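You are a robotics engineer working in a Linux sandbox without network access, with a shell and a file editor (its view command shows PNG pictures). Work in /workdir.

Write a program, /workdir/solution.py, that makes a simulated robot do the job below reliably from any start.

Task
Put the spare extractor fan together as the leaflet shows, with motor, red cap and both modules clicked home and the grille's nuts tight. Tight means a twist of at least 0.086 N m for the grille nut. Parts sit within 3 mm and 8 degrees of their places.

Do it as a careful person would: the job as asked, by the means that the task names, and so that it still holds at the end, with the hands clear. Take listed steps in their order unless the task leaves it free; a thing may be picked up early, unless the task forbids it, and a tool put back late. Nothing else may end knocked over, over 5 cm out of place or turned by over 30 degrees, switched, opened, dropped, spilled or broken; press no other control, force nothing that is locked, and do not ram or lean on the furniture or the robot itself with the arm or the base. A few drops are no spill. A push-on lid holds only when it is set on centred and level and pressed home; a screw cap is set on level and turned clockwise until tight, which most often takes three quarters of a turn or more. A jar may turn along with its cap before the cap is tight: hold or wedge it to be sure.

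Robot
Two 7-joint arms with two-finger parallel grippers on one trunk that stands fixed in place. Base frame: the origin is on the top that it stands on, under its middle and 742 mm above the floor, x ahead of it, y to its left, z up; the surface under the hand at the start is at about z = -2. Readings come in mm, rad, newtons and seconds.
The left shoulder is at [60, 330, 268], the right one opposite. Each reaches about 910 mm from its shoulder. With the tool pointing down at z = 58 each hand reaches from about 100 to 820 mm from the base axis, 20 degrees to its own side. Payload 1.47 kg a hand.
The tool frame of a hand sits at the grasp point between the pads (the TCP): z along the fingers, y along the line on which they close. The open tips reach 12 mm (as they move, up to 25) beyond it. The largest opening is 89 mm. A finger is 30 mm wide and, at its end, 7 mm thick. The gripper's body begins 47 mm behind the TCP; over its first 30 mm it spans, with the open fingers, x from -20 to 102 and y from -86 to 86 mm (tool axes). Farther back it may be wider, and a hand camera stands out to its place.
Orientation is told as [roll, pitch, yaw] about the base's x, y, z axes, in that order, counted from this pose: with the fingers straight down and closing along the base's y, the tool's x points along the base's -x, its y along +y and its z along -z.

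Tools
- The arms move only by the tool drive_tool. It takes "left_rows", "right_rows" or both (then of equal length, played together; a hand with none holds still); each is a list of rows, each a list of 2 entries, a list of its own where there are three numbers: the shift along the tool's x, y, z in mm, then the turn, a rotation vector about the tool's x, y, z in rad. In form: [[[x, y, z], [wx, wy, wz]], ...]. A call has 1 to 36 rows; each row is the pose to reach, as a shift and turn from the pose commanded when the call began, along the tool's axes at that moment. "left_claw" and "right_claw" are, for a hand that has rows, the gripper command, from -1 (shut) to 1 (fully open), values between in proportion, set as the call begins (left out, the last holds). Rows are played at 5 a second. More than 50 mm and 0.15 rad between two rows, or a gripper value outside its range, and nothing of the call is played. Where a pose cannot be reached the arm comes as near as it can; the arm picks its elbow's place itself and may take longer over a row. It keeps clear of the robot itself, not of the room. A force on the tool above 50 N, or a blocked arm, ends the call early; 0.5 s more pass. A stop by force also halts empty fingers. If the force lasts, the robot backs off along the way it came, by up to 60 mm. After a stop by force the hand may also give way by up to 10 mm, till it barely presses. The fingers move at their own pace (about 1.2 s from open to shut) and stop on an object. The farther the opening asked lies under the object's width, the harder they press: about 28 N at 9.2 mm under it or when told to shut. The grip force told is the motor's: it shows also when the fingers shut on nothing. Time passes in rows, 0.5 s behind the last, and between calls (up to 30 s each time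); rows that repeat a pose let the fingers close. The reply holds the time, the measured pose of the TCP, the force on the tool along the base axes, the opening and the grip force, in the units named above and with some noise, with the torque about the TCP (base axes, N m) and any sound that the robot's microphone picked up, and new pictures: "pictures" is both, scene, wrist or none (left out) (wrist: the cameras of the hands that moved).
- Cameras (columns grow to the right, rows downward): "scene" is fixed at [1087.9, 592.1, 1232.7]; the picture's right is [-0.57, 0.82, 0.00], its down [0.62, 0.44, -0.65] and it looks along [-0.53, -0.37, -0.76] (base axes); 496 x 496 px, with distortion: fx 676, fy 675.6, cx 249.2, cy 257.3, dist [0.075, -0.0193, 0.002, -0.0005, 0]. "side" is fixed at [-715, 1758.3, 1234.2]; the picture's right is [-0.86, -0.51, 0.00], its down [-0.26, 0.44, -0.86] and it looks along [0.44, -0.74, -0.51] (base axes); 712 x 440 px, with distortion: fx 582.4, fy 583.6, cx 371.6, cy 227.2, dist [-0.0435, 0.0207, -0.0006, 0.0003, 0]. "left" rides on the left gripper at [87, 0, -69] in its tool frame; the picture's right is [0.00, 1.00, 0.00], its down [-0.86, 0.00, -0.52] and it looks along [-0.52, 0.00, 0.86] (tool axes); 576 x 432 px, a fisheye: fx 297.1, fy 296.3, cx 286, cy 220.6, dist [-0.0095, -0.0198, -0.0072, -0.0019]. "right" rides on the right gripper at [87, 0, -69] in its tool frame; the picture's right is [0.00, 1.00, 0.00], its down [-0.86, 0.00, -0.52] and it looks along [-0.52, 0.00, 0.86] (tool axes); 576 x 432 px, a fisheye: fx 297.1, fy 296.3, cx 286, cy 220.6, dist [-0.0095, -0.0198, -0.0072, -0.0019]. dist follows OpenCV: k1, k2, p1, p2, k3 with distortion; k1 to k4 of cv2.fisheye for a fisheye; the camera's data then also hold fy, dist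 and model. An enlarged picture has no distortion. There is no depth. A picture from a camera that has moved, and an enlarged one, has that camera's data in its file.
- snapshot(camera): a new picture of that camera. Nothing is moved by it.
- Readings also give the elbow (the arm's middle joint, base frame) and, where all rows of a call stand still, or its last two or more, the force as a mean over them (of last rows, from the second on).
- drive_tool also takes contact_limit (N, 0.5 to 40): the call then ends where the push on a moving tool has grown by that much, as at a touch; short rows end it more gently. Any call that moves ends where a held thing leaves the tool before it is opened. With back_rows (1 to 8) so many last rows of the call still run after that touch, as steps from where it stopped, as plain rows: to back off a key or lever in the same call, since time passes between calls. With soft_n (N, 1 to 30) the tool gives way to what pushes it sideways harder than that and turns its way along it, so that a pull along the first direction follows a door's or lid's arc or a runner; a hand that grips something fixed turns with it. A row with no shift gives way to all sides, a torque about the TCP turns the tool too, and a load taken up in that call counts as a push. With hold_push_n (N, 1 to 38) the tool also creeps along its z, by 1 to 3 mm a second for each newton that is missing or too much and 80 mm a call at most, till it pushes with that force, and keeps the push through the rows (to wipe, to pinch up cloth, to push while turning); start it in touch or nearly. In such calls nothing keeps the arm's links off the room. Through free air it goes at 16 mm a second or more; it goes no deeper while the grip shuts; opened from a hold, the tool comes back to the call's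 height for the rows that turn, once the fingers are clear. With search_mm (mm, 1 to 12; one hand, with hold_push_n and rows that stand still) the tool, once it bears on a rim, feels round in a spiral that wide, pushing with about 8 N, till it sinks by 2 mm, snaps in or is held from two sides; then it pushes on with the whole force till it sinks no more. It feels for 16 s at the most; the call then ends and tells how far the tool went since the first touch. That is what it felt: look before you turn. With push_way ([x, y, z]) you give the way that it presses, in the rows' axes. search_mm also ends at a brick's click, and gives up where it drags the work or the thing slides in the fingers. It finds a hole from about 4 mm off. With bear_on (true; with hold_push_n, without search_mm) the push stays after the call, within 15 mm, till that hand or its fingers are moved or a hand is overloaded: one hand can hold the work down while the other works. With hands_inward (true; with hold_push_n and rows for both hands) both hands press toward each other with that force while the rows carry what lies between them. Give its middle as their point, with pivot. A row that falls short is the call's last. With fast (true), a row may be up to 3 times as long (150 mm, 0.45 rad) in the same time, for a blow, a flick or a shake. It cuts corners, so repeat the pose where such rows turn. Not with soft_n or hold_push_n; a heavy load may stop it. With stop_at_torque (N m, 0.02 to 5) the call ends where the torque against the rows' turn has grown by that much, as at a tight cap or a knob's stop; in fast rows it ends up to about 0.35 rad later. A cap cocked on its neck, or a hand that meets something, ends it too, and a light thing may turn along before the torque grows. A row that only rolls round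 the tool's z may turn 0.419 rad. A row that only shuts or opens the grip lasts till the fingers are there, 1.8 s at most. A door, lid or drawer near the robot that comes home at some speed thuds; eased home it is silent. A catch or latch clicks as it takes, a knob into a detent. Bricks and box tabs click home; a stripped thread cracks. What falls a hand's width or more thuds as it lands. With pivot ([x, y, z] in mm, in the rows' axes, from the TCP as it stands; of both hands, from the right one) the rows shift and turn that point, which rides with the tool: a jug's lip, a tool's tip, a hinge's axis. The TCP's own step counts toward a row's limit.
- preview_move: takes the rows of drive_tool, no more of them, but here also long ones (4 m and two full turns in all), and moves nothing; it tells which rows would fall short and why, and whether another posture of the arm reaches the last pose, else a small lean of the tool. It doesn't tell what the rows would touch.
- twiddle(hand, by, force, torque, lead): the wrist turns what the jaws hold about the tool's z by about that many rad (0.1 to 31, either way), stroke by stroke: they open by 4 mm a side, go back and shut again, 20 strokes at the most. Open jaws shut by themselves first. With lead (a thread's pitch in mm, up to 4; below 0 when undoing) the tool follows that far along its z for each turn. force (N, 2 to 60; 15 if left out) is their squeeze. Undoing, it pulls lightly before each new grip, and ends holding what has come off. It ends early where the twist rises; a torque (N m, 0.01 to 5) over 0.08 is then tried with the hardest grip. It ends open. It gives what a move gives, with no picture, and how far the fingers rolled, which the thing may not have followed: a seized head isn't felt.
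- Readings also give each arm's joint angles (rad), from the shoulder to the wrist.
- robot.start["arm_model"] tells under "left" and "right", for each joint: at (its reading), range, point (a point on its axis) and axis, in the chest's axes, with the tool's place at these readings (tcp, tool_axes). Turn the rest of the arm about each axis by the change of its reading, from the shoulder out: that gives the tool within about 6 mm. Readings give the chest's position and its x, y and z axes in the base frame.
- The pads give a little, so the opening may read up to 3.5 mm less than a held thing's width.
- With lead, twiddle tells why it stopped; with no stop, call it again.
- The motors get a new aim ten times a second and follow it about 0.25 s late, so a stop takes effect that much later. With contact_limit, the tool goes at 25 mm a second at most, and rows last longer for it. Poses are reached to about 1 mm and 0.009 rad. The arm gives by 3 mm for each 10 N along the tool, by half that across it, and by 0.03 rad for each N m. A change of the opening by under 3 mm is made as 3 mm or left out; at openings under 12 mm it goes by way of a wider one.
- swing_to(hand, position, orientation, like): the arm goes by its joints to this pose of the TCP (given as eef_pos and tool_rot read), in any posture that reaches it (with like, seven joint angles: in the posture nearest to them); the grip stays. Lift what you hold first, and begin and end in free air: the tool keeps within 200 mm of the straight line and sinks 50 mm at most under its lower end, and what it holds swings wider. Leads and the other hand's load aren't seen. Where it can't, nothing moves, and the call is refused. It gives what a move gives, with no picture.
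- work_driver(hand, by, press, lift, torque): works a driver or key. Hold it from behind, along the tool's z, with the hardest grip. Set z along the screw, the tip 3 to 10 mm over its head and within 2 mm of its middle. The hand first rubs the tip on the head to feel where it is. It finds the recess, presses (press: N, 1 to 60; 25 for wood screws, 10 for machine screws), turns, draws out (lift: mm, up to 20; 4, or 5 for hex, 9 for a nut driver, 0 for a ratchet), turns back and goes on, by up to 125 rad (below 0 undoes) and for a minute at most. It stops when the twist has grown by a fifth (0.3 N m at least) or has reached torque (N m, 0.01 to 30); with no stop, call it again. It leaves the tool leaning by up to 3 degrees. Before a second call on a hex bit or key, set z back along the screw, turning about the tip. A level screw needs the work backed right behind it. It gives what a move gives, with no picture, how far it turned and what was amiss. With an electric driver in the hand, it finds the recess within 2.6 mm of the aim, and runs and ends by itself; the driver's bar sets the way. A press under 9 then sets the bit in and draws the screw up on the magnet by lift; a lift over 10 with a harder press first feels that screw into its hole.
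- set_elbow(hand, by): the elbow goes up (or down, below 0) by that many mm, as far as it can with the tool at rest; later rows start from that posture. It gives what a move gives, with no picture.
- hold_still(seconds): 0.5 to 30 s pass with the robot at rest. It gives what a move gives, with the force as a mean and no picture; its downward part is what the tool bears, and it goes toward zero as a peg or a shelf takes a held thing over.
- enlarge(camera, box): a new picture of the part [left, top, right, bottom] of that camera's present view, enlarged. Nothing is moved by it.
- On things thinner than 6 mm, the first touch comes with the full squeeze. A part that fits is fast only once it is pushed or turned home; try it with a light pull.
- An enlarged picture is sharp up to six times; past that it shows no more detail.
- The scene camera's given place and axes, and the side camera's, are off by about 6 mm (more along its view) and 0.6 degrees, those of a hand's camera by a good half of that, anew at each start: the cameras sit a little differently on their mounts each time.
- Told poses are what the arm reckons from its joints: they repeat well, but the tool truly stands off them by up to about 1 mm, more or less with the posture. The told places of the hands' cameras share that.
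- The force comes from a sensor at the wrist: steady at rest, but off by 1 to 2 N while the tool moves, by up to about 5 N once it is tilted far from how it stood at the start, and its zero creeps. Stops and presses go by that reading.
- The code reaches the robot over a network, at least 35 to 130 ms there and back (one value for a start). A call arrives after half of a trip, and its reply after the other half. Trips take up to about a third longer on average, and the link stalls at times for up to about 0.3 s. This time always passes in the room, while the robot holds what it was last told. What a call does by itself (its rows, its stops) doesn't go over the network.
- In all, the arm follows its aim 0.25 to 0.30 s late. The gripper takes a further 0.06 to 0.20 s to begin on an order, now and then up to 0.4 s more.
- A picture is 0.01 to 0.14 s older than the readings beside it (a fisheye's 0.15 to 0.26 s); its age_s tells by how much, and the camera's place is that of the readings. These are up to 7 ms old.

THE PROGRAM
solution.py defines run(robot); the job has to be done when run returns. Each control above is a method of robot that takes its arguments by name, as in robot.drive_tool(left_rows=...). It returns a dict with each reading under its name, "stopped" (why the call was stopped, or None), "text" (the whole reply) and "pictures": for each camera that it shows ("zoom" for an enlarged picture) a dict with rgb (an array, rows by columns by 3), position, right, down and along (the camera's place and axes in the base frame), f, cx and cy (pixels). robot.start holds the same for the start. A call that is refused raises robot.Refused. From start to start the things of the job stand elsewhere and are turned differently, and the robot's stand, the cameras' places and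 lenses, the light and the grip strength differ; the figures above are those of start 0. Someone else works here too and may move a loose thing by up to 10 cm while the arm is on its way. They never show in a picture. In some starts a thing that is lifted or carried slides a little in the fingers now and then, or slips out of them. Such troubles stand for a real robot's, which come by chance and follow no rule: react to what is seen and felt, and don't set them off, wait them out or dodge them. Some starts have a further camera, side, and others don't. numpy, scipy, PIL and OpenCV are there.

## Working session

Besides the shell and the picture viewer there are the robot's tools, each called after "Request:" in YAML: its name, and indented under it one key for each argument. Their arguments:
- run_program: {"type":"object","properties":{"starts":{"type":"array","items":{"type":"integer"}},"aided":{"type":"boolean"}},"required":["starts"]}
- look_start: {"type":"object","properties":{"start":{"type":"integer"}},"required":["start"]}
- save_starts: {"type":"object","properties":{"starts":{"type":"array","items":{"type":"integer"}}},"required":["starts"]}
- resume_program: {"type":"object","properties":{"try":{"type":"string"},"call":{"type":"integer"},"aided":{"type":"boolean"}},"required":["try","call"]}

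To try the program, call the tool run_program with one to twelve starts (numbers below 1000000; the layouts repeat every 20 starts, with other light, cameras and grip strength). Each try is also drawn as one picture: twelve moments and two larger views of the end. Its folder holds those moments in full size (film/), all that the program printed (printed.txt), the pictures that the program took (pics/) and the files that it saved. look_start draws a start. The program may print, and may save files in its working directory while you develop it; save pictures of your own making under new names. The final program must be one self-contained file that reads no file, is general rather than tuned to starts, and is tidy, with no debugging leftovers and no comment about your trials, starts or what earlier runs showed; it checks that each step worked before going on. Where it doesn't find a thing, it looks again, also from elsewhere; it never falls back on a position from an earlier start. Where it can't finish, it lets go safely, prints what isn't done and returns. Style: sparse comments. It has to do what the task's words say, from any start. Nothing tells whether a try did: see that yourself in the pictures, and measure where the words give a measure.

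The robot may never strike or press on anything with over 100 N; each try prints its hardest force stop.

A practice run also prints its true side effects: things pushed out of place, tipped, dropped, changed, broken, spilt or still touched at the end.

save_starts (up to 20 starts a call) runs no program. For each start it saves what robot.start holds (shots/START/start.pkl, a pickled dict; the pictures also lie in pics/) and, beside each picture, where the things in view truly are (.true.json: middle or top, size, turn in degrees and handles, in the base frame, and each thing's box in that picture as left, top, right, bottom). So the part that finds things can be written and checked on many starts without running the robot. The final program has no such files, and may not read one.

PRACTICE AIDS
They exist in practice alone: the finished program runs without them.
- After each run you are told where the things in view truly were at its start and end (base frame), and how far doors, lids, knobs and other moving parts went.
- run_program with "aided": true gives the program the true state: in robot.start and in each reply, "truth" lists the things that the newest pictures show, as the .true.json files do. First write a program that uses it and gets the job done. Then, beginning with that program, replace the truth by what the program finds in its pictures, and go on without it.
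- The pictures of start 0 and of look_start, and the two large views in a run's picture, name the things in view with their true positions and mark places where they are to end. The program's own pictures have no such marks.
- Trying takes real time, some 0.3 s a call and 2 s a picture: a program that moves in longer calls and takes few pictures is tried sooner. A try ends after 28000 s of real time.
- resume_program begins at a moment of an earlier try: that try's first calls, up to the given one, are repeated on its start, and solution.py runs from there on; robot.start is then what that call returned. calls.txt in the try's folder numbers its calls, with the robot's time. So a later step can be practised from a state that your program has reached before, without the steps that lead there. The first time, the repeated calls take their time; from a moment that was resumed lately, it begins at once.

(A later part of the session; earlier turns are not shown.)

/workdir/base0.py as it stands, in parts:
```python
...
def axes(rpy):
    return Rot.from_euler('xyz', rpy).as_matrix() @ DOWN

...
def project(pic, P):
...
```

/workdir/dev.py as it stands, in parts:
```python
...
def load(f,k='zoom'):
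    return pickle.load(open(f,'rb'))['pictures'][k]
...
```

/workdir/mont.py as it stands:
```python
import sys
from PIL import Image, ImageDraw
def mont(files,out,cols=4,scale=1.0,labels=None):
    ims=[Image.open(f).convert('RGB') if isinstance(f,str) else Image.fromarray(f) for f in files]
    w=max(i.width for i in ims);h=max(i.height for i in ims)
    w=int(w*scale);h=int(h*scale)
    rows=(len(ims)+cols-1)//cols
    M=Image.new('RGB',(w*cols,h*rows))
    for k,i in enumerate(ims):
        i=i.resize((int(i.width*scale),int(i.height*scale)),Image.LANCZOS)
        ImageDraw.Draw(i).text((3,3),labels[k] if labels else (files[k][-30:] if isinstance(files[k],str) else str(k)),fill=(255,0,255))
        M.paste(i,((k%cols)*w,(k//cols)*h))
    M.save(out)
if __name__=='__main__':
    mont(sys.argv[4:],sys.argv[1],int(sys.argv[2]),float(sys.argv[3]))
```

```bash
cd /workdir; cat base0.py > base1.py; cat >> base1.py <<'E'

KNOWN = ('time','left_','right_','chest')
class Hand:
    def __init__(s, robot, h, yaw=None):
        s.r, s.h = robot, h
        s.read(robot.start); s.p = s.pos.copy(); s.R = s.rot.copy(); s.n = 1
        s.yaw = robot.start[h + '_tool_rot'][2] if yaw is None else yaw; s.pitch = 0
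    def read(s, r, tag=None):
        h = s.h
        s.last = r; s.pos = np.array(r[h + '_eef_pos']); s.rot = axes(r[h + '_tool_rot']); s.w = r[h + '_width']
        s.F = np.array(r.get(h + '_mean force', r[h + '_wrist_force']))
        if tag:
            print(tag, 't', r['time'], s.pos, r[h + '_tool_rot'], 'F', s.F, 'T', r[h + '_wrist_torque'], 'w', s.w, r[h + '_grasp_force'], '|', r['stopped'], '|', [l for l in r['text'].split('\n') if not l.startswith(KNOWN)], [k for k in r if not k.startswith(KNOWN) and k not in ('text','stopped','pictures','truth')])
        return r
    def call(s, rows, width=None, tag=None, **kw):
        a = {s.h + '_rows': rows}
        if width is not None: a[s.h + '_claw'] = float(np.clip(width / 44.5 - 1, -1, 1))
        return s.read(s.r.drive_tool(**a, **kw), tag)
    def move(s, p, yaw=None, pitch=0, step=40, hold=0, free=True, **kw):
        p = np.array(p, float); yaw = s.yaw if yaw is None else yaw
        n = int(max(1, np.ceil(np.linalg.norm(p - s.p) / step), np.ceil(np.hypot(yaw - s.yaw, pitch - s.pitch) / 0.13)))
        rows = []
        for k in range(1, n + 1):
            R = axes([0, s.pitch + (pitch - s.pitch) * k / n, s.yaw + (yaw - s.yaw) * k / n])
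            rows.append([(s.R.T @ (p - s.p) * k / n).tolist(), Rot.from_matrix(s.R.T @ R).as_rotvec().tolist()])
        r = s.call(rows + rows[-1:] * hold, **kw)
        s.p, s.R, s.yaw, s.pitch = p, R, yaw, pitch
        if r['stopped']: s.sync()
        elif free:
            s.n += 1
            if np.linalg.norm(s.pos - s.p) > 1.5: print('  off by', s.pos - s.p)
            s.p = s.p + (s.pos - s.p) / s.n
            s.R = Rot.from_rotvec(Rot.from_matrix(s.rot @ s.R.T).as_rotvec() / s.n).as_matrix() @ s.R
        return r
    def sync(s):
        s.p, s.R, s.n = s.pos.copy(), s.rot.copy(), 0
        s.yaw += (s.last[s.h + '_tool_rot'][2] - s.yaw + np.pi) % (2 * np.pi) - np.pi
    def z(s, z, **kw):
        return s.move([s.p[0], s.p[1], z], **kw)
    def still(s, n=1, **kw):
        r = s.call([[[0, 0, 0], [0, 0, 0]]] * n, **kw)
        if 'hold_push_n' in kw: s.sync()
        return r
    def zoom(s, P, half, nm):
        C = s.rot @ np.array([[0, 1, 0], [-.8557, 0, -.5175], [-.5175, 0, .8557]]).T
        pic = dict(position=s.pos + s.rot @ [86, 0, -69.6], right=C[:, 0], down=C[:, 1], along=C[:, 2], model='fisheye', f=297.1, cx=286, cy=220.6, dist=[-0.0095, -0.0198, -0.0072, -0.0019])
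        c = project(pic, P)[0]; k = half / np.linalg.norm(np.array(P) - pic['position']) * 297
        r = s.r.enlarge(camera=s.h, box=[int(max(0,c[0]-k)), int(max(0,c[1]-k)), int(min(575,c[0]+k)), int(min(431,c[1]+k))])
        r['reading'] = s.last
        pickle.dump(r, open(nm + '.pkl', 'wb'))
        print('   ', nm, [(t['name'], t['centre'], t['yaw'], t['tilt'], t['foot_top_z']) for t in r.get('truth', []) if np.linalg.norm(np.array(t['centre'])[:2] - np.array(P)[:2]) < 15])
        return r
E
cat base1.py > solution.py; cat >> solution.py <<'E'

def run(robot):
    L, Rt = Hand(robot, 'left'), Hand(robot, 'right')
    Rt.move([380, -300, 260], -0.5)
    H = np.array([346.3, 59.95]); hy = np.radians(3.33); Z = -2.6; T = Z + 4
    def hp(u, v): return H + Rot.from_euler('z', hy).apply([u, v, 0])[:2]
    def job(nm, src, yaw0, w, gz, dst, yaw1, zin, push):
        L.move([*src, 140], yaw0, width=w + 22, hold=1)
        L.move([*src, T + 95], hold=2)
        L.zoom([*src, T + 20], 55, nm + '_pre')
        L.z(T + gz + 24.5, step=15, tag='down')
        L.still(width=w - 12, tag='grip')
        L.z(T + gz + 34.5, hold=2, tag='lift')
        L.zoom(L.pos - [0, 0, 24], 45, nm + '_held')
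        L.z(Z + 96 + gz + 25)
        L.move([*dst, L.p[2]], yaw1, tag='carry')
        L.move([*dst, Z + zin + 5 + gz + 24.5], step=20, hold=2, tag='above')
        L.zoom(L.pos - [0, 0, 24], 45, nm + '_above')
        L.zoom([*H, Z + 50], 100, nm + '_abovew')
        L.z(L.p[2] - 25, step=1.5, contact_limit=4, tag='touch')
        L.still(3, tag='rest')
        L.still(8, hold_push_n=push, search_mm=3, tag='push')
        L.still(3, tag='rest')
        L.zoom(L.pos - [0, 0, 24], 45, nm + '_in')
        L.z(L.p[2] + 5, step=0.5, contact_limit=3, tag='pull', free=False)
        L.still(3, tag='rest')
        L.z(L.p[2] - 8, step=1, contact_limit=3, tag='back', free=False)
        L.still(width=w + 9, tag='open')
        L.z(L.p[2] + 10, tag='up')
        L.z(145, hold=2)
        L.zoom([*dst, Z + 50], 50, nm + '_done')
    job('motor', (314.8, 262.4), 0.128, 40, 17, H, hy, 18, 25)
    job('imp', (419.1, 391.7), 1.57, 38, 12.5, H, 1.57, 66, 8)
    job('cap', (306.05, 332.45), 1.57, 24, 2, H, 1.57, 66, 25)
    job('timer', (296.96, 401.5), 1.57 + .13, 44, 21, hp(0, 73), 1.57 + hy, 50, 25)
    job('sensor', (433.6, 277.1), 1.57 + .13, 32, 21, hp(0, -73), 1.57 + hy, 50, 25)
    L.move([380, 300, 200])
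E
```

```text
(no output)
```

Request:
run_program:
  starts: [0]
  aided: true

```text
start 0: the program ran to its end; ended at 204 s after 122 calls; force stops 0; side effects: none; picture: runs/007_start0/film.png
truly, at the start (base frame, mm): spare fan housing middle [346.0, 60.0, 43.0], turned -87.0 degrees; fan impeller middle [419.0, 393.0, 13.0], turned -83.0 degrees; fan grille middle [332.0, -208.0, 24.0], turned -81.0 degrees; fan motor middle [313.0, 262.0, 33.0], turned -83.0 degrees; impeller cap middle [306.0, 332.0, 9.0], turned -83.0 degrees; timer module middle [297.0, 401.0, 19.0], turned -83.0 degrees; damp sensor module middle [434.0, 278.0, 19.0], turned -83.0 degrees; grille nut middle [203.0, -177.0, 10.0], turned -81.0 degrees; grille nut middle [218.0, -276.0, 10.0], turned -81.0 degrees; fan leaflet middle [617.0, 66.0, 130.0], turned -95.0 degrees; fan parts tray middle [366.0, 335.0, 4.0], turned -83.0 degrees; fan cover tray middle [287.0, -215.0, 4.0], turned -81.0 degrees
truly, at the end (base frame, mm): spare fan housing middle [347.0, 64.0, 43.0], turned -89.0 degrees; fan impeller middle [347.0, 64.0, 45.0], turned -89.0 degrees; fan grille middle [332.0, -208.0, 24.0], turned -81.0 degrees; fan motor middle [345.0, 64.0, 33.0], turned -92.0 degrees; impeller cap middle [347.0, 64.0, 64.0], turned -83.0 degrees; timer module middle [338.0, 131.0, 65.0], turned -86.0 degrees; damp sensor module middle [349.0, -9.0, 51.0], turned -88.0 degrees; grille nut middle [203.0, -177.0, 10.0], turned -81.0 degrees; grille nut middle [218.0, -276.0, 10.0], turned -81.0 degrees; fan parts tray middle [366.0, 335.0, 4.0], turned -83.0 degrees; fan cover tray middle [287.0, -215.0, 4.0], turned -81.0 degrees; fan leaflet middle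 [617.0, 66.0, 130.0], turned -95.0 degrees
truly, parts that move: teal welcome box left inner wall turns from 90 (shut) to 0 (open) degrees: -0 at the start, -0 to -0 on the way, -0 at the end
rs again, or is held from two sides; the commanded pose is now the measured one'] ["left joints allow a turn about the tool's z of", 'the left tool went since the first touch', 'heard', 'stopped in row 8 (left hand)']
rest t 194.5 [349.  -10.2  78.7] [0.0, -0.005, 1.613] F [-1.15  1.7   1.24] T [-0.15, -0.01, 0.02] w 32.0 28.1 | None | ["left joints allow a turn about the tool's z of: [2.443, -3.84]"] ["left joints allow a turn about the tool's z of"]
    sensor_in [('damp sensor module', [349.0, -9.0, 51.0], -88.0, 0, [34.0, 68.0])]
pull t 196.3 [348.8 -10.2  78.7] [0.0, -0.005, 1.613] F [ 0.   0.8 -0.3] T [0.01, -0.02, 0.07] w 32.0 27.5 | stopped in row 5 (left hand): the force on the tool changed by as much as was asked; the commanded pose now lies on the row's line, as far along as the tool got | ["left joints allow a turn about the tool's z of: [2.443, -3.84]", "stopped in row 5 (left hand): the force on the tool changed by as much as was asked; the commanded pose now lies on the row's line, as far along as the tool got"] ["left joints allow a turn about the tool's z of", 'stopped in row 5 (left hand)']
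rest t 197.5 [348.8 -10.2  78.7] [0.0, -0.004, 1.611] F [ 0.09  0.63 -0.13] T [-0.1, 0.09, -0.04] w 32.0 27.9 | None | ["left joints allow a turn about the tool's z of: [2.443, -3.84]"] ["left joints allow a turn about the tool's z of"]
back t 198.6 [349.  -10.7  78.6] [0.002, 0.001, 1.613] F [ 1.1  0.1 -0.3] T [-0.19, 0.08, 0.02] w 32.0 27.2 | stopped in row 2 (left hand): the force on the tool changed by as much as was asked; the commanded pose now lies on the row's line, as far along as the tool got | ["left joints allow a turn about the tool's z of: [2.443, -3.84]", "stopped in row 2 (left hand): the force on the tool changed by as much as was asked; the commanded pose now lies on the row's line, as far along as the tool got"] ["left joints allow a turn about the tool's z of", 'stopped in row 2 (left hand)']
open t 199.6 [348.9 -10.7  78.5] [0.001, 0.0, 1.611] F [ 0.33  0.49 -0.04] T [-0.1, 0.02, 0.01] w 40.6 0.0 | None | ["left joints allow a turn about the tool's z of: [2.443, -3.84]"] ["left joints allow a turn about the tool's z of"]
up t 200.4 [348.8 -10.5  88.8] [0.0, 0.003, 1.613] F [-0.1  0.3 -0.1] T [-0.06, -0.02, 0.0] w 40.6 0.1 | None | ["left joints allow a turn about the tool's z of: [2.443, -3.84]"] ["left joints allow a turn about the tool's z of"]
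    sensor_done [('damp sensor module', [349.0, -9.0, 51.0], -88.0, 0, [34.0, 68.0])]
```

```bash
cd /workdir; cat runs/007_start0/printed.txt | cut -c1-420 | head -90
```

```text
    motor_pre [('fan motor', [313.0, 262.0, 33.0], -83.0, 0, [2.0, 64.0])]
down t 6.4 [314.7 263.   42.7] [0.0, 0.003, 0.126] F [-0.3  0.7  0.2] T [-0.11, -0.05, 0.0] w 62.1 0.1 | None | ["left joints allow a turn about the tool's z of: [1.047, -6.283]"] ["left joints allow a turn about the tool's z of"]
grip t 7.8 [315.  262.5  42.9] [0.002, 0.004, 0.134] F [-0.27  0.37  0.09] T [-0.03, -0.03, 0.01] w 40.0 28.3 | None | ["left joints allow a turn about the tool's z of: [1.047, -6.283]"] ["left joints allow a turn about the tool's z of"]
lift t 9.1 [315.  262.7  53.1] [0.0, 0.002, 0.134] F [-0.18  0.38 -1.22] T [-0.1, -0.02, 0.0] w 40.0 28.2 | None | ["left joints allow a turn about the tool's z of: [1.047, -6.283]"] ["left joints allow a turn about the tool's z of"]
    motor_held [('fan motor', [313.0, 262.0, 43.0], -83.0, 0, [12.0, 74.0])]
carry t 13.0 [347.   60.4 135.7] [0.004, -0.005, 0.056] F [-0.1  0.4 -1.5] T [-0.06, -0.03, 0.0] w 40.0 28.5 | None | ["left joints allow a turn about the tool's z of: [0.873, -5.236]"] ["left joints allow a turn about the tool's z of"]
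above t 15.7 [346.6  59.9  61.5] [-0.002, 0.002, 0.056] F [ 0.06  0.46 -1.46] T [-0.09, -0.05, 0.0] w 40.0 28.4 | None | ["left joints allow a turn about the tool's z of: [0.698, -6.109]"] ["left joints allow a turn about the tool's z of"]
    motor_above [('spare fan housing', [346.0, 60.0, 43.0], -87.0, 0, [-2.0, 88.0]), ('fan motor', [344.0, 59.0, 51.0], -87.0, 0, [20.0, 82.0])]
    motor_abovew [('spare fan housing', [346.0, 60.0, 43.0], -87.0, 0, [-2.0, 88.0]), ('fan motor', [344.0, 59.0, 51.0], -87.0, 0, [20.0, 82.0])]
touch t 18.0 [346.9  59.9  54.7] [0.0, 0.002, 0.056] F [ 0.1  0.4 -1.3] T [-0.06, 0.01, 0.01] w 40.0 28.4 | stopped in row 8 (left hand): the force on the tool changed by as much as was asked; the commanded pose now lies on the row's line, as far along as the tool got | ["left joints allow a turn about the tool's z of: [0.698, -6.109]", "stopped in row 8 (left hand): the force on the tool changed by as much as was as
rest t 19.2 [347.   59.9  54.8] [-0.002, 0.002, 0.056] F [ 0.03  0.32 -1.26] T [-0.04, -0.01, 0.01] w 40.0 27.8 | None | ["left joints allow a turn about the tool's z of: [0.698, -6.109]"] ["left joints allow a turn about the tool's z of"]
push t 33.9 [346.8  58.9  41.4] [0.0, 0.0, 0.042] F [-0.39  0.91  6.57] T [-0.03, -0.07, 0.04] w 40.0 28.1 | stopped in row 8 (left hand): it sank and bears again, or is held from two sides; the commanded pose is now the measured one | ["left joints allow a turn about the tool's z of: [0.524, -6.109]", 'the left tool went since the first touch: [-0.5, -0.1, -2.1]', 'heard: snap', 'stopped in row 8 (left hand): it san
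rest t 35.1 [347.3  58.3  41.7] [0.0, 0.0, 0.042] F [-0.26  0.67 -2.59] T [0.05, -0.02, 0.05] w 40.0 27.8 | None | ["left joints allow a turn about the tool's z of: [0.524, -6.109]"] ["left joints allow a turn about the tool's z of"]
    motor_in [('spare fan housing', [347.0, 58.0, 43.0], -88.0, 0, [-2.0, 88.0]), ('fan motor', [345.0, 58.0, 33.0], -91.0, 0, [2.0, 64.0])]
pull t 37.9 [347.3  57.8  46.8] [-0.002, 0.0, 0.042] F [-0.1  0.5 -4.5] T [-0.08, -0.03, 0.01] w 40.0 27.6 | None | ["left joints allow a turn about the tool's z of: [0.524, -6.109]"] ["left joints allow a turn about the tool's z of"]
rest t 39.1 [347.3  57.8  46.8] [-0.002, 0.0, 0.042] F [-0.15  0.44 -4.57] T [-0.06, -0.02, 0.01] w 40.0 27.9 | None | ["left joints allow a turn about the tool's z of: [0.524, -6.109]"] ["left joints allow a turn about the tool's z of"]
back t 41.3 [347.5  57.5  41.6] [-0.002, -0.002, 0.042] F [-0.7  0.8  0.3] T [-0.06, 0.06, -0.05] w 40.0 28.2 | stopped in row 8 (left hand): the force on the tool changed by as much as was asked; the commanded pose now lies on the row's line, as far along as the tool got | ["left joints allow a turn about the tool's z of: [0.524, -6.109]", "stopped in row 8 (left hand): the force on the tool changed by as much as wa
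open t 42.5 [347.6  57.5  41.6] [-0.002, -0.002, 0.042] F [-0.24  0.48  0.05] T [-0.07, -0.04, 0.02] w 48.6 0.0 | None | ["left joints allow a turn about the tool's z of: [0.524, -6.109]"] ["left joints allow a turn about the tool's z of"]
up t 43.4 [347.3  59.   51.8] [-0.002, -0.002, 0.042] F [-0.5  0.4  0.1] T [-0.07, -0.07, -0.01] w 48.6 0.0 | None | ["left joints allow a turn about the tool's z of: [0.524, -6.109]"] ["left joints allow a turn about the tool's z of"]
  off by [-0.2  1.5  0.2]
    motor_done [('spare fan housing', [347.0, 57.0, 43.0], -88.0, 0, [-2.0, 88.0]), ('fan motor', [345.0, 57.0, 33.0], -91.0, 0, [2.0, 64.0])]
    imp_pre [('fan impeller', [419.0, 393.0, 13.0], -83.0, 0, [2.0, 24.0])]
down t 51.3 [419.5 392.1  38.4] [0.003, -0.005, 1.569] F [ 0.   0.3 -0.1] T [-0.06, 0.01, 0.01] w 60.2 0.1 | None | ["left joints allow a turn about the tool's z of: [1.222, -5.585]"] ["left joints allow a turn about the tool's z of"]
grip t 52.8 [419.5 392.   38.5] [0.003, -0.005, 1.569] F [ 0.08  0.5  -0.09] T [-0.08, 0.05, 0.01] w 37.1 28.1 | None | ["left joints allow a turn about the tool's z of: [1.222, -5.585]"] ["left joints allow a turn about the tool's z of"]
lift t 54.0 [419.2 391.7  48.2] [0.002, -0.005, 1.569] F [-0.28  0.51 -0.37] T [-0.08, -0.05, 0.01] w 37.1 28.0 | None | ["left joints allow a turn about the tool's z of: [1.222, -5.585]"] ["left joints allow a turn about the tool's z of"]
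    imp_held [('fan impeller', [419.0, 392.0, 22.0], -83.0, 0, [11.0, 33.0])]
carry t 58.8 [346.1  61.2 131. ] [0.003, -0.002, 1.569] F [-0.2  0.7 -0.5] T [-0.11, -0.03, 0.0] w 36.8 27.3 | None | ["left joints allow a turn about the tool's z of: [2.269, -3.84]"] ["left joints allow a turn about the tool's z of"]
above t 61.0 [346.   60.3 105.6] [0.002, 0.0, 1.569] F [ 0.29  0.32 -0.4 ] T [-0.06, 0.02, 0.01] w 36.8 27.7 | None | ["left joints allow a turn about the tool's z of: [2.269, -3.84]"] ["left joints allow a turn about the tool's z of"]
    imp_above [('spare fan housing', [347.0, 57.0, 43.0], -88.0, 0, [-2.0, 88.0]), ('fan impeller', [346.0, 61.0, 79.0], -87.0, 0, [68.0, 91.0]), ('fan motor', [345.0, 57.0, 33.0], -91.0, 0, [2.0, 64.0])]
    imp_abovew [('spare fan housing', [347.0, 57.0, 43.0], -88.0, 0, [-2.0, 88.0]), ('fan impeller', [346.0, 61.0, 79.0], -87.0, 0, [68.0, 91.0]), ('fan motor', [345.0, 57.0, 33.0], -91.0, 0, [2.0, 64.0])]
touch t 63.4 [346.8  59.3  98.1] [0.002, 0.0, 1.571] F [-0.6  1.2 -0.2] T [-0.07, -0.03, 0.01] w 36.5 26.4 | stopped in row 8 (left hand): the force on the tool changed by as much as was asked; the commanded pose now lies on the row's line, as far along as the tool got | ["left joints allow a turn about the tool's z of: [2.269, -3.84]", "stopped in row 8 (left hand): the force on the tool changed by as much as was as
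rest t 64.7 [346.4  60.1  98.2] [0.002, 0.002, 1.571] F [-0.29  0.66 -0.36] T [-0.07, -0.01, 0.0] w 36.5 27.2 | None | ["left joints allow a turn about the tool's z of: [2.269, -3.84]"] ["left joints allow a turn about the tool's z of"]
push t 83.5 [349.4  60.1  69.9] [-0.001, 0.002, 1.558] F [-0.65  0.92  7.01] T [-0.08, -0.05, 0.01] w 36.5 27.0 | None | ["left joints allow a turn about the tool's z of: [2.094, -3.84]", 'the left tool went since the first touch: [3.0, 1.0, -0.7]'] ["left joints allow a turn about the tool's z of", 'the left tool went since the first touch']
rest t 84.8 [349.4  60.1  69.9] [0.0, 0.002, 1.558] F [-1.12  3.83  8.1 ] T [-0.08, -0.04, 0.0] w 36.5 26.9 | None | ["left joints allow a turn about the tool's z of: [2.094, -3.84]"] ["left joints allow a turn about the tool's z of"]
    imp_in [('spare fan housing', [349.0, 60.0, 43.0], -88.0, 0, [-2.0, 88.0]), ('fan impeller', [349.0, 60.0, 45.0], -89.0, 0, [33.0, 56.0]), ('fan motor', [347.0, 60.0, 33.0], -92.0, 0, [2.0, 64.0])]
pull t 87.5 [348.4  59.5  71.1] [0.0, 0.002, 1.567] F [-0.2  0.5 -0.4] T [-0.09, -0.04, 0.0] w 36.5 26.4 | None | ["left joints allow a turn about the tool's z of: [2.094, -3.84]"] ["left joints allow a turn about the tool's z of"]
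rest t 88.7 [348.5  59.5  71.1] [0.0, 0.002, 1.567] F [-0.23  0.48 -0.37] T [-0.08, -0.03, 0.0] w 36.5 26.4 | None | ["left joints allow a turn about the tool's z of: [2.094, -3.84]"] ["left joints allow a turn about the tool's z of"]
back t 90.2 [348.6  59.4  69.8] [0.0, 0.002, 1.567] F [-0.1  0.3  0.5] T [-0.07, -0.03, 0.0] w 36.5 26.1 | stopped in row 4 (left hand): the force on the tool changed by as much as was asked; the commanded pose now lies on the row's line, as far along as the tool got | ["left joints allow a turn about the tool's z of: [2.094, -3.84]", "stopped in row 4 (left hand): the force on the tool changed by as much as was aske
open t 91.2 [348.6  59.4  69.8] [0.0, 0.002, 1.567] F [-0.21  0.29  0.2 ] T [-0.06, -0.04, 0.0] w 46.4 0.1 | None | ["left joints allow a turn about the tool's z of: [2.094, -3.84]"] ["left joints allow a turn about the tool's z of"]
up t 92.1 [348.8  59.1  80.5] [0.002, -0.002, 1.575] F [0.1 0.6 0.1] T [-0.09, 0.0, 0.02] w 46.4 0.1 | None | ["left joints allow a turn about the tool's z of: [2.094, -3.84]"] ["left joints allow a turn about the tool's z of"]
    imp_done [('spare fan housing', [349.0, 60.0, 43.0], -88.0, 0, [-2.0, 88.0]), ('fan impeller', [349.0, 60.0, 45.0], -89.0, 0, [34.0, 56.0]), ('fan motor', [346.0, 60.0, 33.0], -92.0, 0, [2.0, 64.0])]
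    cap_pre [('impeller cap', [306.0, 332.0, 9.0], -83.0, 0, [2.0, 17.0])]
down t 99.2 [306.5 332.7  28.3] [-0.002, -0.005, 1.569] F [-0.1  0.4  0.2] T [-0.06, -0.03, 0.0] w 46.4 0.1 | None | ["left joints allow a turn about the tool's z of: [2.269, -4.887]"] ["left joints allow a turn about the tool's z of"]
grip t 100.6 [306.4 332.7  28.3] [-0.002, -0.005, 1.569] F [-0.2  0.3  0.2] T [-0.05, -0.04, 0.0] w 23.7 27.9 | None | ["left joints allow a turn about the tool's z of: [2.269, -4.887]"] ["left joints allow a turn about the tool's z of"]
lift t 102.0 [306.3 332.6  38.3] [-0.002, -0.005, 1.568] F [-0.38  0.47  0.1 ] T [-0.06, -0.03, 0.0] w 23.7 27.1 | None | ["left joints allow a turn about the tool's z of: [2.269, -5.061]"] ["left joints allow a turn about the tool's z of"]
    cap_held [('impeller cap', [307.0, 332.0, 19.0], -82.0, 0, [12.0, 27.0])]
carry t 106.1 [347.   60.9 120.5] [-0.002, 0.002, 1.567] F [-0.2  0.5 -0.1] T [-0.09, -0.05, 0.01] w 23.7 28.3 | None | ["left joints allow a turn about the tool's z of: [2.269, -3.84]"] ["left joints allow a turn about the tool's z of"]
above t 108.4 [346.8  60.   95.4] [-0.002, 0.0, 1.567] F [-0.16  0.44  0.11] T [-0.09, -0.07, 0.01] w 23.7 28.1 | None | ["left joints allow a turn about the tool's z of: [2.269, -3.84]"] ["left joints allow a turn about the tool's z of"]
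    cap_above [('spare fan housing', [349.0, 60.0, 43.0], -88.0, 0, [-2.0, 88.0]), ('fan impeller', [349.0, 60.0, 45.0], -89.0, 0, [34.0, 56.0]), ('fan motor', [346.0, 60.0, 33.0], -92.0, 0, [2.0, 64.0]), ('impeller cap', [347.0, 59.0, 77.0], -82.0, 0, [69.0, 84.0])]
    cap_abovew [('spare fan housing', [349.0, 60.0, 43.0], -88.0, 0, [-2.0, 88.0]), ('fan impeller', [349.0, 60.0, 45.0], -89.0, 0, [34.0, 56.0]), ('fan motor', [346.0, 60.0, 33.0], -92.0, 0, [2.0, 64.0]), ('impeller cap', [347.0, 59.0, 76.0], -82.0, 0, [69.0, 84.0])]
touch t 110.5 [347.3  60.1  89.8] [-0.002, 0.0, 1.569] F [0.3 0.8 0.5] T [-0.05, -0.02, 0.01] w 23.7 28.4 | stopped in row 7 (left hand): the force on the tool changed by as much as was asked; the commanded pose now lies on the row's line, as far along as the tool got | ["left joints allow a turn about the tool's z of: [2.094, -3.84]", "stopped in row 7 (left hand): the force on the tool changed by as much as was ask
rest t 111.8 [346.7  59.4  89.7] [-0.004, 0.0, 1.569] F [0.86 1.21 1.02] T [-0.03, -0.05, 0.01] w 23.7 27.9 | None | ["left joints allow a turn about the tool's z of: [2.094, -3.84]"] ["left joints allow a turn about the tool's z of"]
push t 115.2 [346.8  60.3  82.5] [0.005, 0.004, 1.566] F [-0.94  2.85 10.2 ] T [-0.04, -0.05, 0.03] w 23.7 27.8 | stopped in row 8 (left hand): it sank and bears again, or is held from two sides; the commanded pose is now the measured one | ["left joints allow a turn about the tool's z of: [2.094, -3.84]", 'the left tool went since the first touch: [-0.4, 0.6, -7.3]', 'heard: snap', 'stopped in row 8 (left hand): it 
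rest t 116.4 [347.2  60.1  82.5] [0.005, 0.004, 1.566] F [-1.48  1.36  1.07] T [-0.06, -0.03, 0.01] w 23.7 28.6 | None | ["left joints allow a turn about the tool's z of: [2.094, -3.84]"] ["left joints allow a turn about the tool's z of"]
    cap_in [('spare fan housing', [347.0, 59.0, 43.0], -89.0, 0, [-2.0, 88.0]), ('fan impeller', [347.0, 59.0, 45.0], -89.0, 0, [34.0, 56.0]), ('fan motor', [345.0, 59.0, 33.0], -92.0, 0, [2.0, 64.0]), ('impeller cap', [347.0, 59.0, 64.0], -83.0, 0, [56.0, 72.0])]
pull t 118.2 [347.2  59.8  82.5] [0.004, 0.0, 1.566] F [-0.1 -0.1 -0.9] T [-0.13, 0.02, 0.0] w 23.7 28.3 | stopped in row 5 (left hand): the force on the tool changed by as much as was asked; the commanded pose now lies on the row's line, as far along as the tool got | ["left joints allow a turn about the tool's z of: [2.094, -3.84]", "stopped in row 5 (left hand): the force on the tool changed by as much as was aske
rest t 119.4 [347.1  59.9  82.5] [0.004, 0.0, 1.567] F [-0.17  0.31  0.01] T [-0.09, 0.0, 0.0] w 23.7 27.9 | None | ["left joints allow a turn about the tool's z of: [2.094, -3.84]"] ["left joints allow a turn about the tool's z of"]
back t 120.6 [347.1  60.   82.5] [0.0, 0.002, 1.567] F [0.3 0.5 0.4] T [-0.08, 0.07, 0.01] w 23.7 28.8 | stopped in row 3 (left hand): the force on the tool changed by as much as was asked; the commanded pose now lies on the row's line, as far along as the tool got | ["left joints allow a turn about the tool's z of: [2.094, -3.84]", "stopped in row 3 (left hand): the force on the tool changed by as much as was asked;
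open t 121.6 [347.   60.   82.4] [0.0, 0.002, 1.567] F [-0.15  0.41  0.26] T [-0.07, -0.04, 0.0] w 32.3 0.1 | None | ["left joints allow a turn about the tool's z of: [2.094, -3.84]"] ["left joints allow a turn about the tool's z of"]
up t 122.5 [347.9  59.9  92.1] [-0.002, 0.002, 1.567] F [-0.1  0.3 -0.1] T [-0.05, -0.03, 0.01] w 32.3 0.1 | None | ["left joints allow a turn about the tool's z of: [2.269, -3.84]"] ["left joints allow a turn about the tool's z of"]
    cap_done [('spare fan housing', [347.0, 59.0, 43.0], -89.0, 0, [-2.0, 88.0]), ('fan impeller', [347.0, 59.0, 45.0], -90.0, 0, [34.0, 56.0]), ('fan motor', [345.0, 59.0, 33.0], -92.0, 0, [2.0, 64.0]), ('impeller cap', [347.0, 59.0, 64.0], -83.0, 0, [56.0, 72.0])]
    timer_pre [('timer module', [297.0, 401.0, 19.0], -83.0, 0, [2.0, 36.0])]
down t 129.6 [297.7 401.6  47.7] [0.0, -0.004, 1.7] F [-0.4  0.5  0.3] T [-0.08, -0.05, 0.01] w 65.6 0.1 | None | ["left joints allow a turn about the tool's z of: [2.094, -5.236]"] ["left joints allow a turn about the tool's z of"]
grip t 131.1 [297.8 401.6  47.7] [-0.002, -0.004, 1.7] F [-0.31  0.51  0.28] T [-0.09, -0.05, 0.02] w 44.2 28.1 | None | ["left joints allow a turn about the tool's z of: [2.094, -5.236]"] ["left joints allow a turn about the tool's z of"]
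lift t 132.3 [297.9 401.3  57.9] [-0.002, -0.004, 1.7] F [-0.21  0.64 -0.06] T [-0.13, 0.01, 0.01] w 44.2 28.3 | None | ["left joints allow a turn about the tool's z of: [2.094, -5.236]"] ["left joints allow a turn about the tool's z of"]
    timer_held [('timer module', [298.0, 401.0, 29.0], -83.0, 0, [12.0, 46.0])]
carry t 136.6 [342.2 134.3 139.7] [0.0, -0.002, 1.627] F [-0.1  0.7  0. ] T [-0.13, -0.01, 0.02] w 44.2 28.0 | None | ["left joints allow a turn about the tool's z of: [2.967, -4.014]"] ["left joints allow a turn about the tool's z of"]
  off by [0.14033272 1.47325763 0.27142857]
above t 139.1 [341.5 132.4  98.2] [0.0, -0.004, 1.625] F [-0.08  0.46 -0.23] T [-0.11, -0.01, 0.01] w 44.2 27.4 | None | ["left joints allow a turn about the tool's z of: [2.967, -4.014]"] ["left joints allow a turn about the tool's z of"]
    timer_above [('timer module', [342.0, 132.0, 69.0], -87.0, 0, [52.0, 87.0])]
    timer_abovew [('spare fan housing', [347.0, 59.0, 43.0], -89.0, 0, [-2.0, 88.0]), ('fan impeller', [347.0, 59.0, 45.0], -90.0, 0, [34.0, 56.0]), ('fan motor', [345.0, 59.0, 33.0], -92.0, 0, [2.0, 64.0]), ('impeller cap', [347.0, 59.0, 64.0], -83.0, 0, [56.0, 72.0])]
touch t 141.0 [342.  132.2  93.7] [0.0, -0.004, 1.625] F [-0.4  0.7  1.1] T [-0.11, 0.0, 0.01] w 44.2 28.1 | stopped in row 6 (left hand): the force on the tool changed by as much as was asked; the commanded pose now lies on the row's line, as far along as the tool got | ["left joints allow a turn about the tool's z of: [2.269, -4.014]", "stopped in row 6 (left hand): the force on the tool changed by as much as was a
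rest t 142.3 [342.  132.2  93.7] [0.0, -0.004, 1.625] F [-0.38  0.72  0.77] T [-0.1, -0.03, 0.01] w 44.2 27.2 | None | ["left joints allow a turn about the tool's z of: [2.269, -4.014]"] ["left joints allow a turn about the tool's z of"]
push t 159.5 [342.  128.7  93.4] [-0.009, 0.002, 1.608] F [-0.74  0.66  7.87] T [-0.03, -0.02, -0.02] w 44.2 28.0 | None | ["left joints allow a turn about the tool's z of: [2.269, -4.014]", 'the left tool went since the first touch: [-0.5, -3.2, -0.2]'] ["left joints allow a turn about the tool's z of", 'the left tool went since the first touch']
rest t 160.8 [341.9 128.7  93.4] [-0.009, 0.002, 1.606] F [1.53 1.12 5.37] T [-0.05, -0.04, -0.02] w 44.2 27.9 | None | ["left joints allow a turn about the tool's z of: [2.269, -4.014]"] ["left joints allow a turn about the tool's z of"]
    timer_in [('timer module', [342.0, 128.0, 65.0], -88.0, 0, [48.0, 82.0])]
pull t 163.5 [340.5 130.3  94.4] [0.007, -0.002, 1.627] F [-0.3  0.9 -0.1] T [-0.14, -0.05, 0.01] w 44.2 28.0 | None | ["left joints allow a turn about the tool's z of: [2.269, -4.014]"] ["left joints allow a turn about the tool's z of"]
rest t 164.7 [340.6 130.2  94.5] [0.007, 0.0, 1.627] F [-0.18  0.87 -0.09] T [-0.13, -0.04, 0.01] w 44.2 28.1 | None | ["left joints allow a turn about the tool's z of: [2.269, -4.014]"] ["left joints allow a turn about the tool's z of"]
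back t 166.2 [340.8 129.7  93.5] [0.007, 0.0, 1.629] F [-0.3  0.8  0.7] T [-0.12, -0.07, 0.02] w 44.2 27.7 | stopped in row 4 (left hand): the force on the tool changed by as much as was asked; the commanded pose now lies on the row's line, as far along as the tool got | ["left joints allow a turn about the tool's z of: [2.269, -4.014]", "stopped in row 4 (left hand): the force on the tool changed by as much as was a
open t 167.4 [340.3 130.8  93.6] [0.007, 0.0, 1.629] F [-0.18  0.56  0.29] T [-0.09, -0.04, 0.01] w 52.8 0.1 | None | ["left joints allow a turn about the tool's z of: [2.269, -4.014]"] ["left joints allow a turn about the tool's z of"]
up t 168.2 [340.2 130.4 103.7] [0.005, 0.0, 1.627] F [-0.3  0.7 -0.1] T [-0.12, -0.04, 0.01] w 52.8 0.1 | None | ["left joints allow a turn about the tool's z of: [2.967, -4.014]"] ["left joints allow a turn about the tool's z of"]
    timer_done [('timer module', [340.0, 130.0, 65.0], -87.0, 0, [48.0, 82.0])]
    sensor_pre [('damp sensor module', [434.0, 278.0, 19.0], -83.0, 0, [2.0, 36.0])]
down t 174.6 [434.  276.4  46.6] [0.0, 0.0, 1.699] F [-0.1  0.4  0.3] T [-0.06, -0.03, 0.01] w 52.8 0.0 | None | ["left joints allow a turn about the tool's z of: [1.745, -5.061]"] ["left joints allow a turn about the tool's z of"]
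grip t 176.0 [433.9 276.4  46.7] [0.0, 0.0, 1.699] F [-0.23  0.37  0.34] T [-0.05, -0.03, 0.01] w 32.0 27.6 | None | ["left joints allow a turn about the tool's z of: [1.745, -5.061]"] ["left joints allow a turn about the tool's z of"]
lift t 177.2 [433.7 277.6  56.8] [0.0, 0.0, 1.699] F [-0.15  0.56 -0.27] T [-0.08, 0.01, 0.01] w 32.0 27.2 | None | ["left joints allow a turn about the tool's z of: [1.745, -4.363]"] ["left joints allow a turn about the tool's z of"]
    sensor_held [('damp sensor module', [434.0, 279.0, 29.0], -83.0, 0, [12.0, 46.0])]
carry t 181.6 [351.2 -12.7 138.9] [-0.004, 0.002, 1.63] F [0.2 0.4 0.1] T [-0.08, 0.03, 0.02] w 32.0 28.3 | None | ["left joints allow a turn about the tool's z of: [2.269, -3.665]"] ["left joints allow a turn about the tool's z of"]
above t 184.1 [350.9 -13.4  97.4] [-0.004, 0.0, 1.63] F [-0.35  0.38 -0.13] T [-0.13, -0.06, 0.01] w 32.0 28.0 | None | ["left joints allow a turn about the tool's z of: [2.443, -3.84]"] ["left joints allow a turn about the tool's z of"]
    sensor_above [('damp sensor module', [351.0, -12.0, 70.0], -87.0, 0, [52.0, 87.0])]
```

```bash
cd /workdir; cat > t5.py <<'E'
from dev import *
from mont import mont
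ims=[];lab=[]
for n in ('motor','imp','cap','timer'):
    for k in ('pre','held','above','abovew','done'):
        ims.append(load(f'runs/007_start0/{n}_{k}.pkl')['rgb']); lab.append(n+k)
mont(ims,'v/a.png',5,0.68,lab)
E
python3 t5.py
```

```text
(no output)
```

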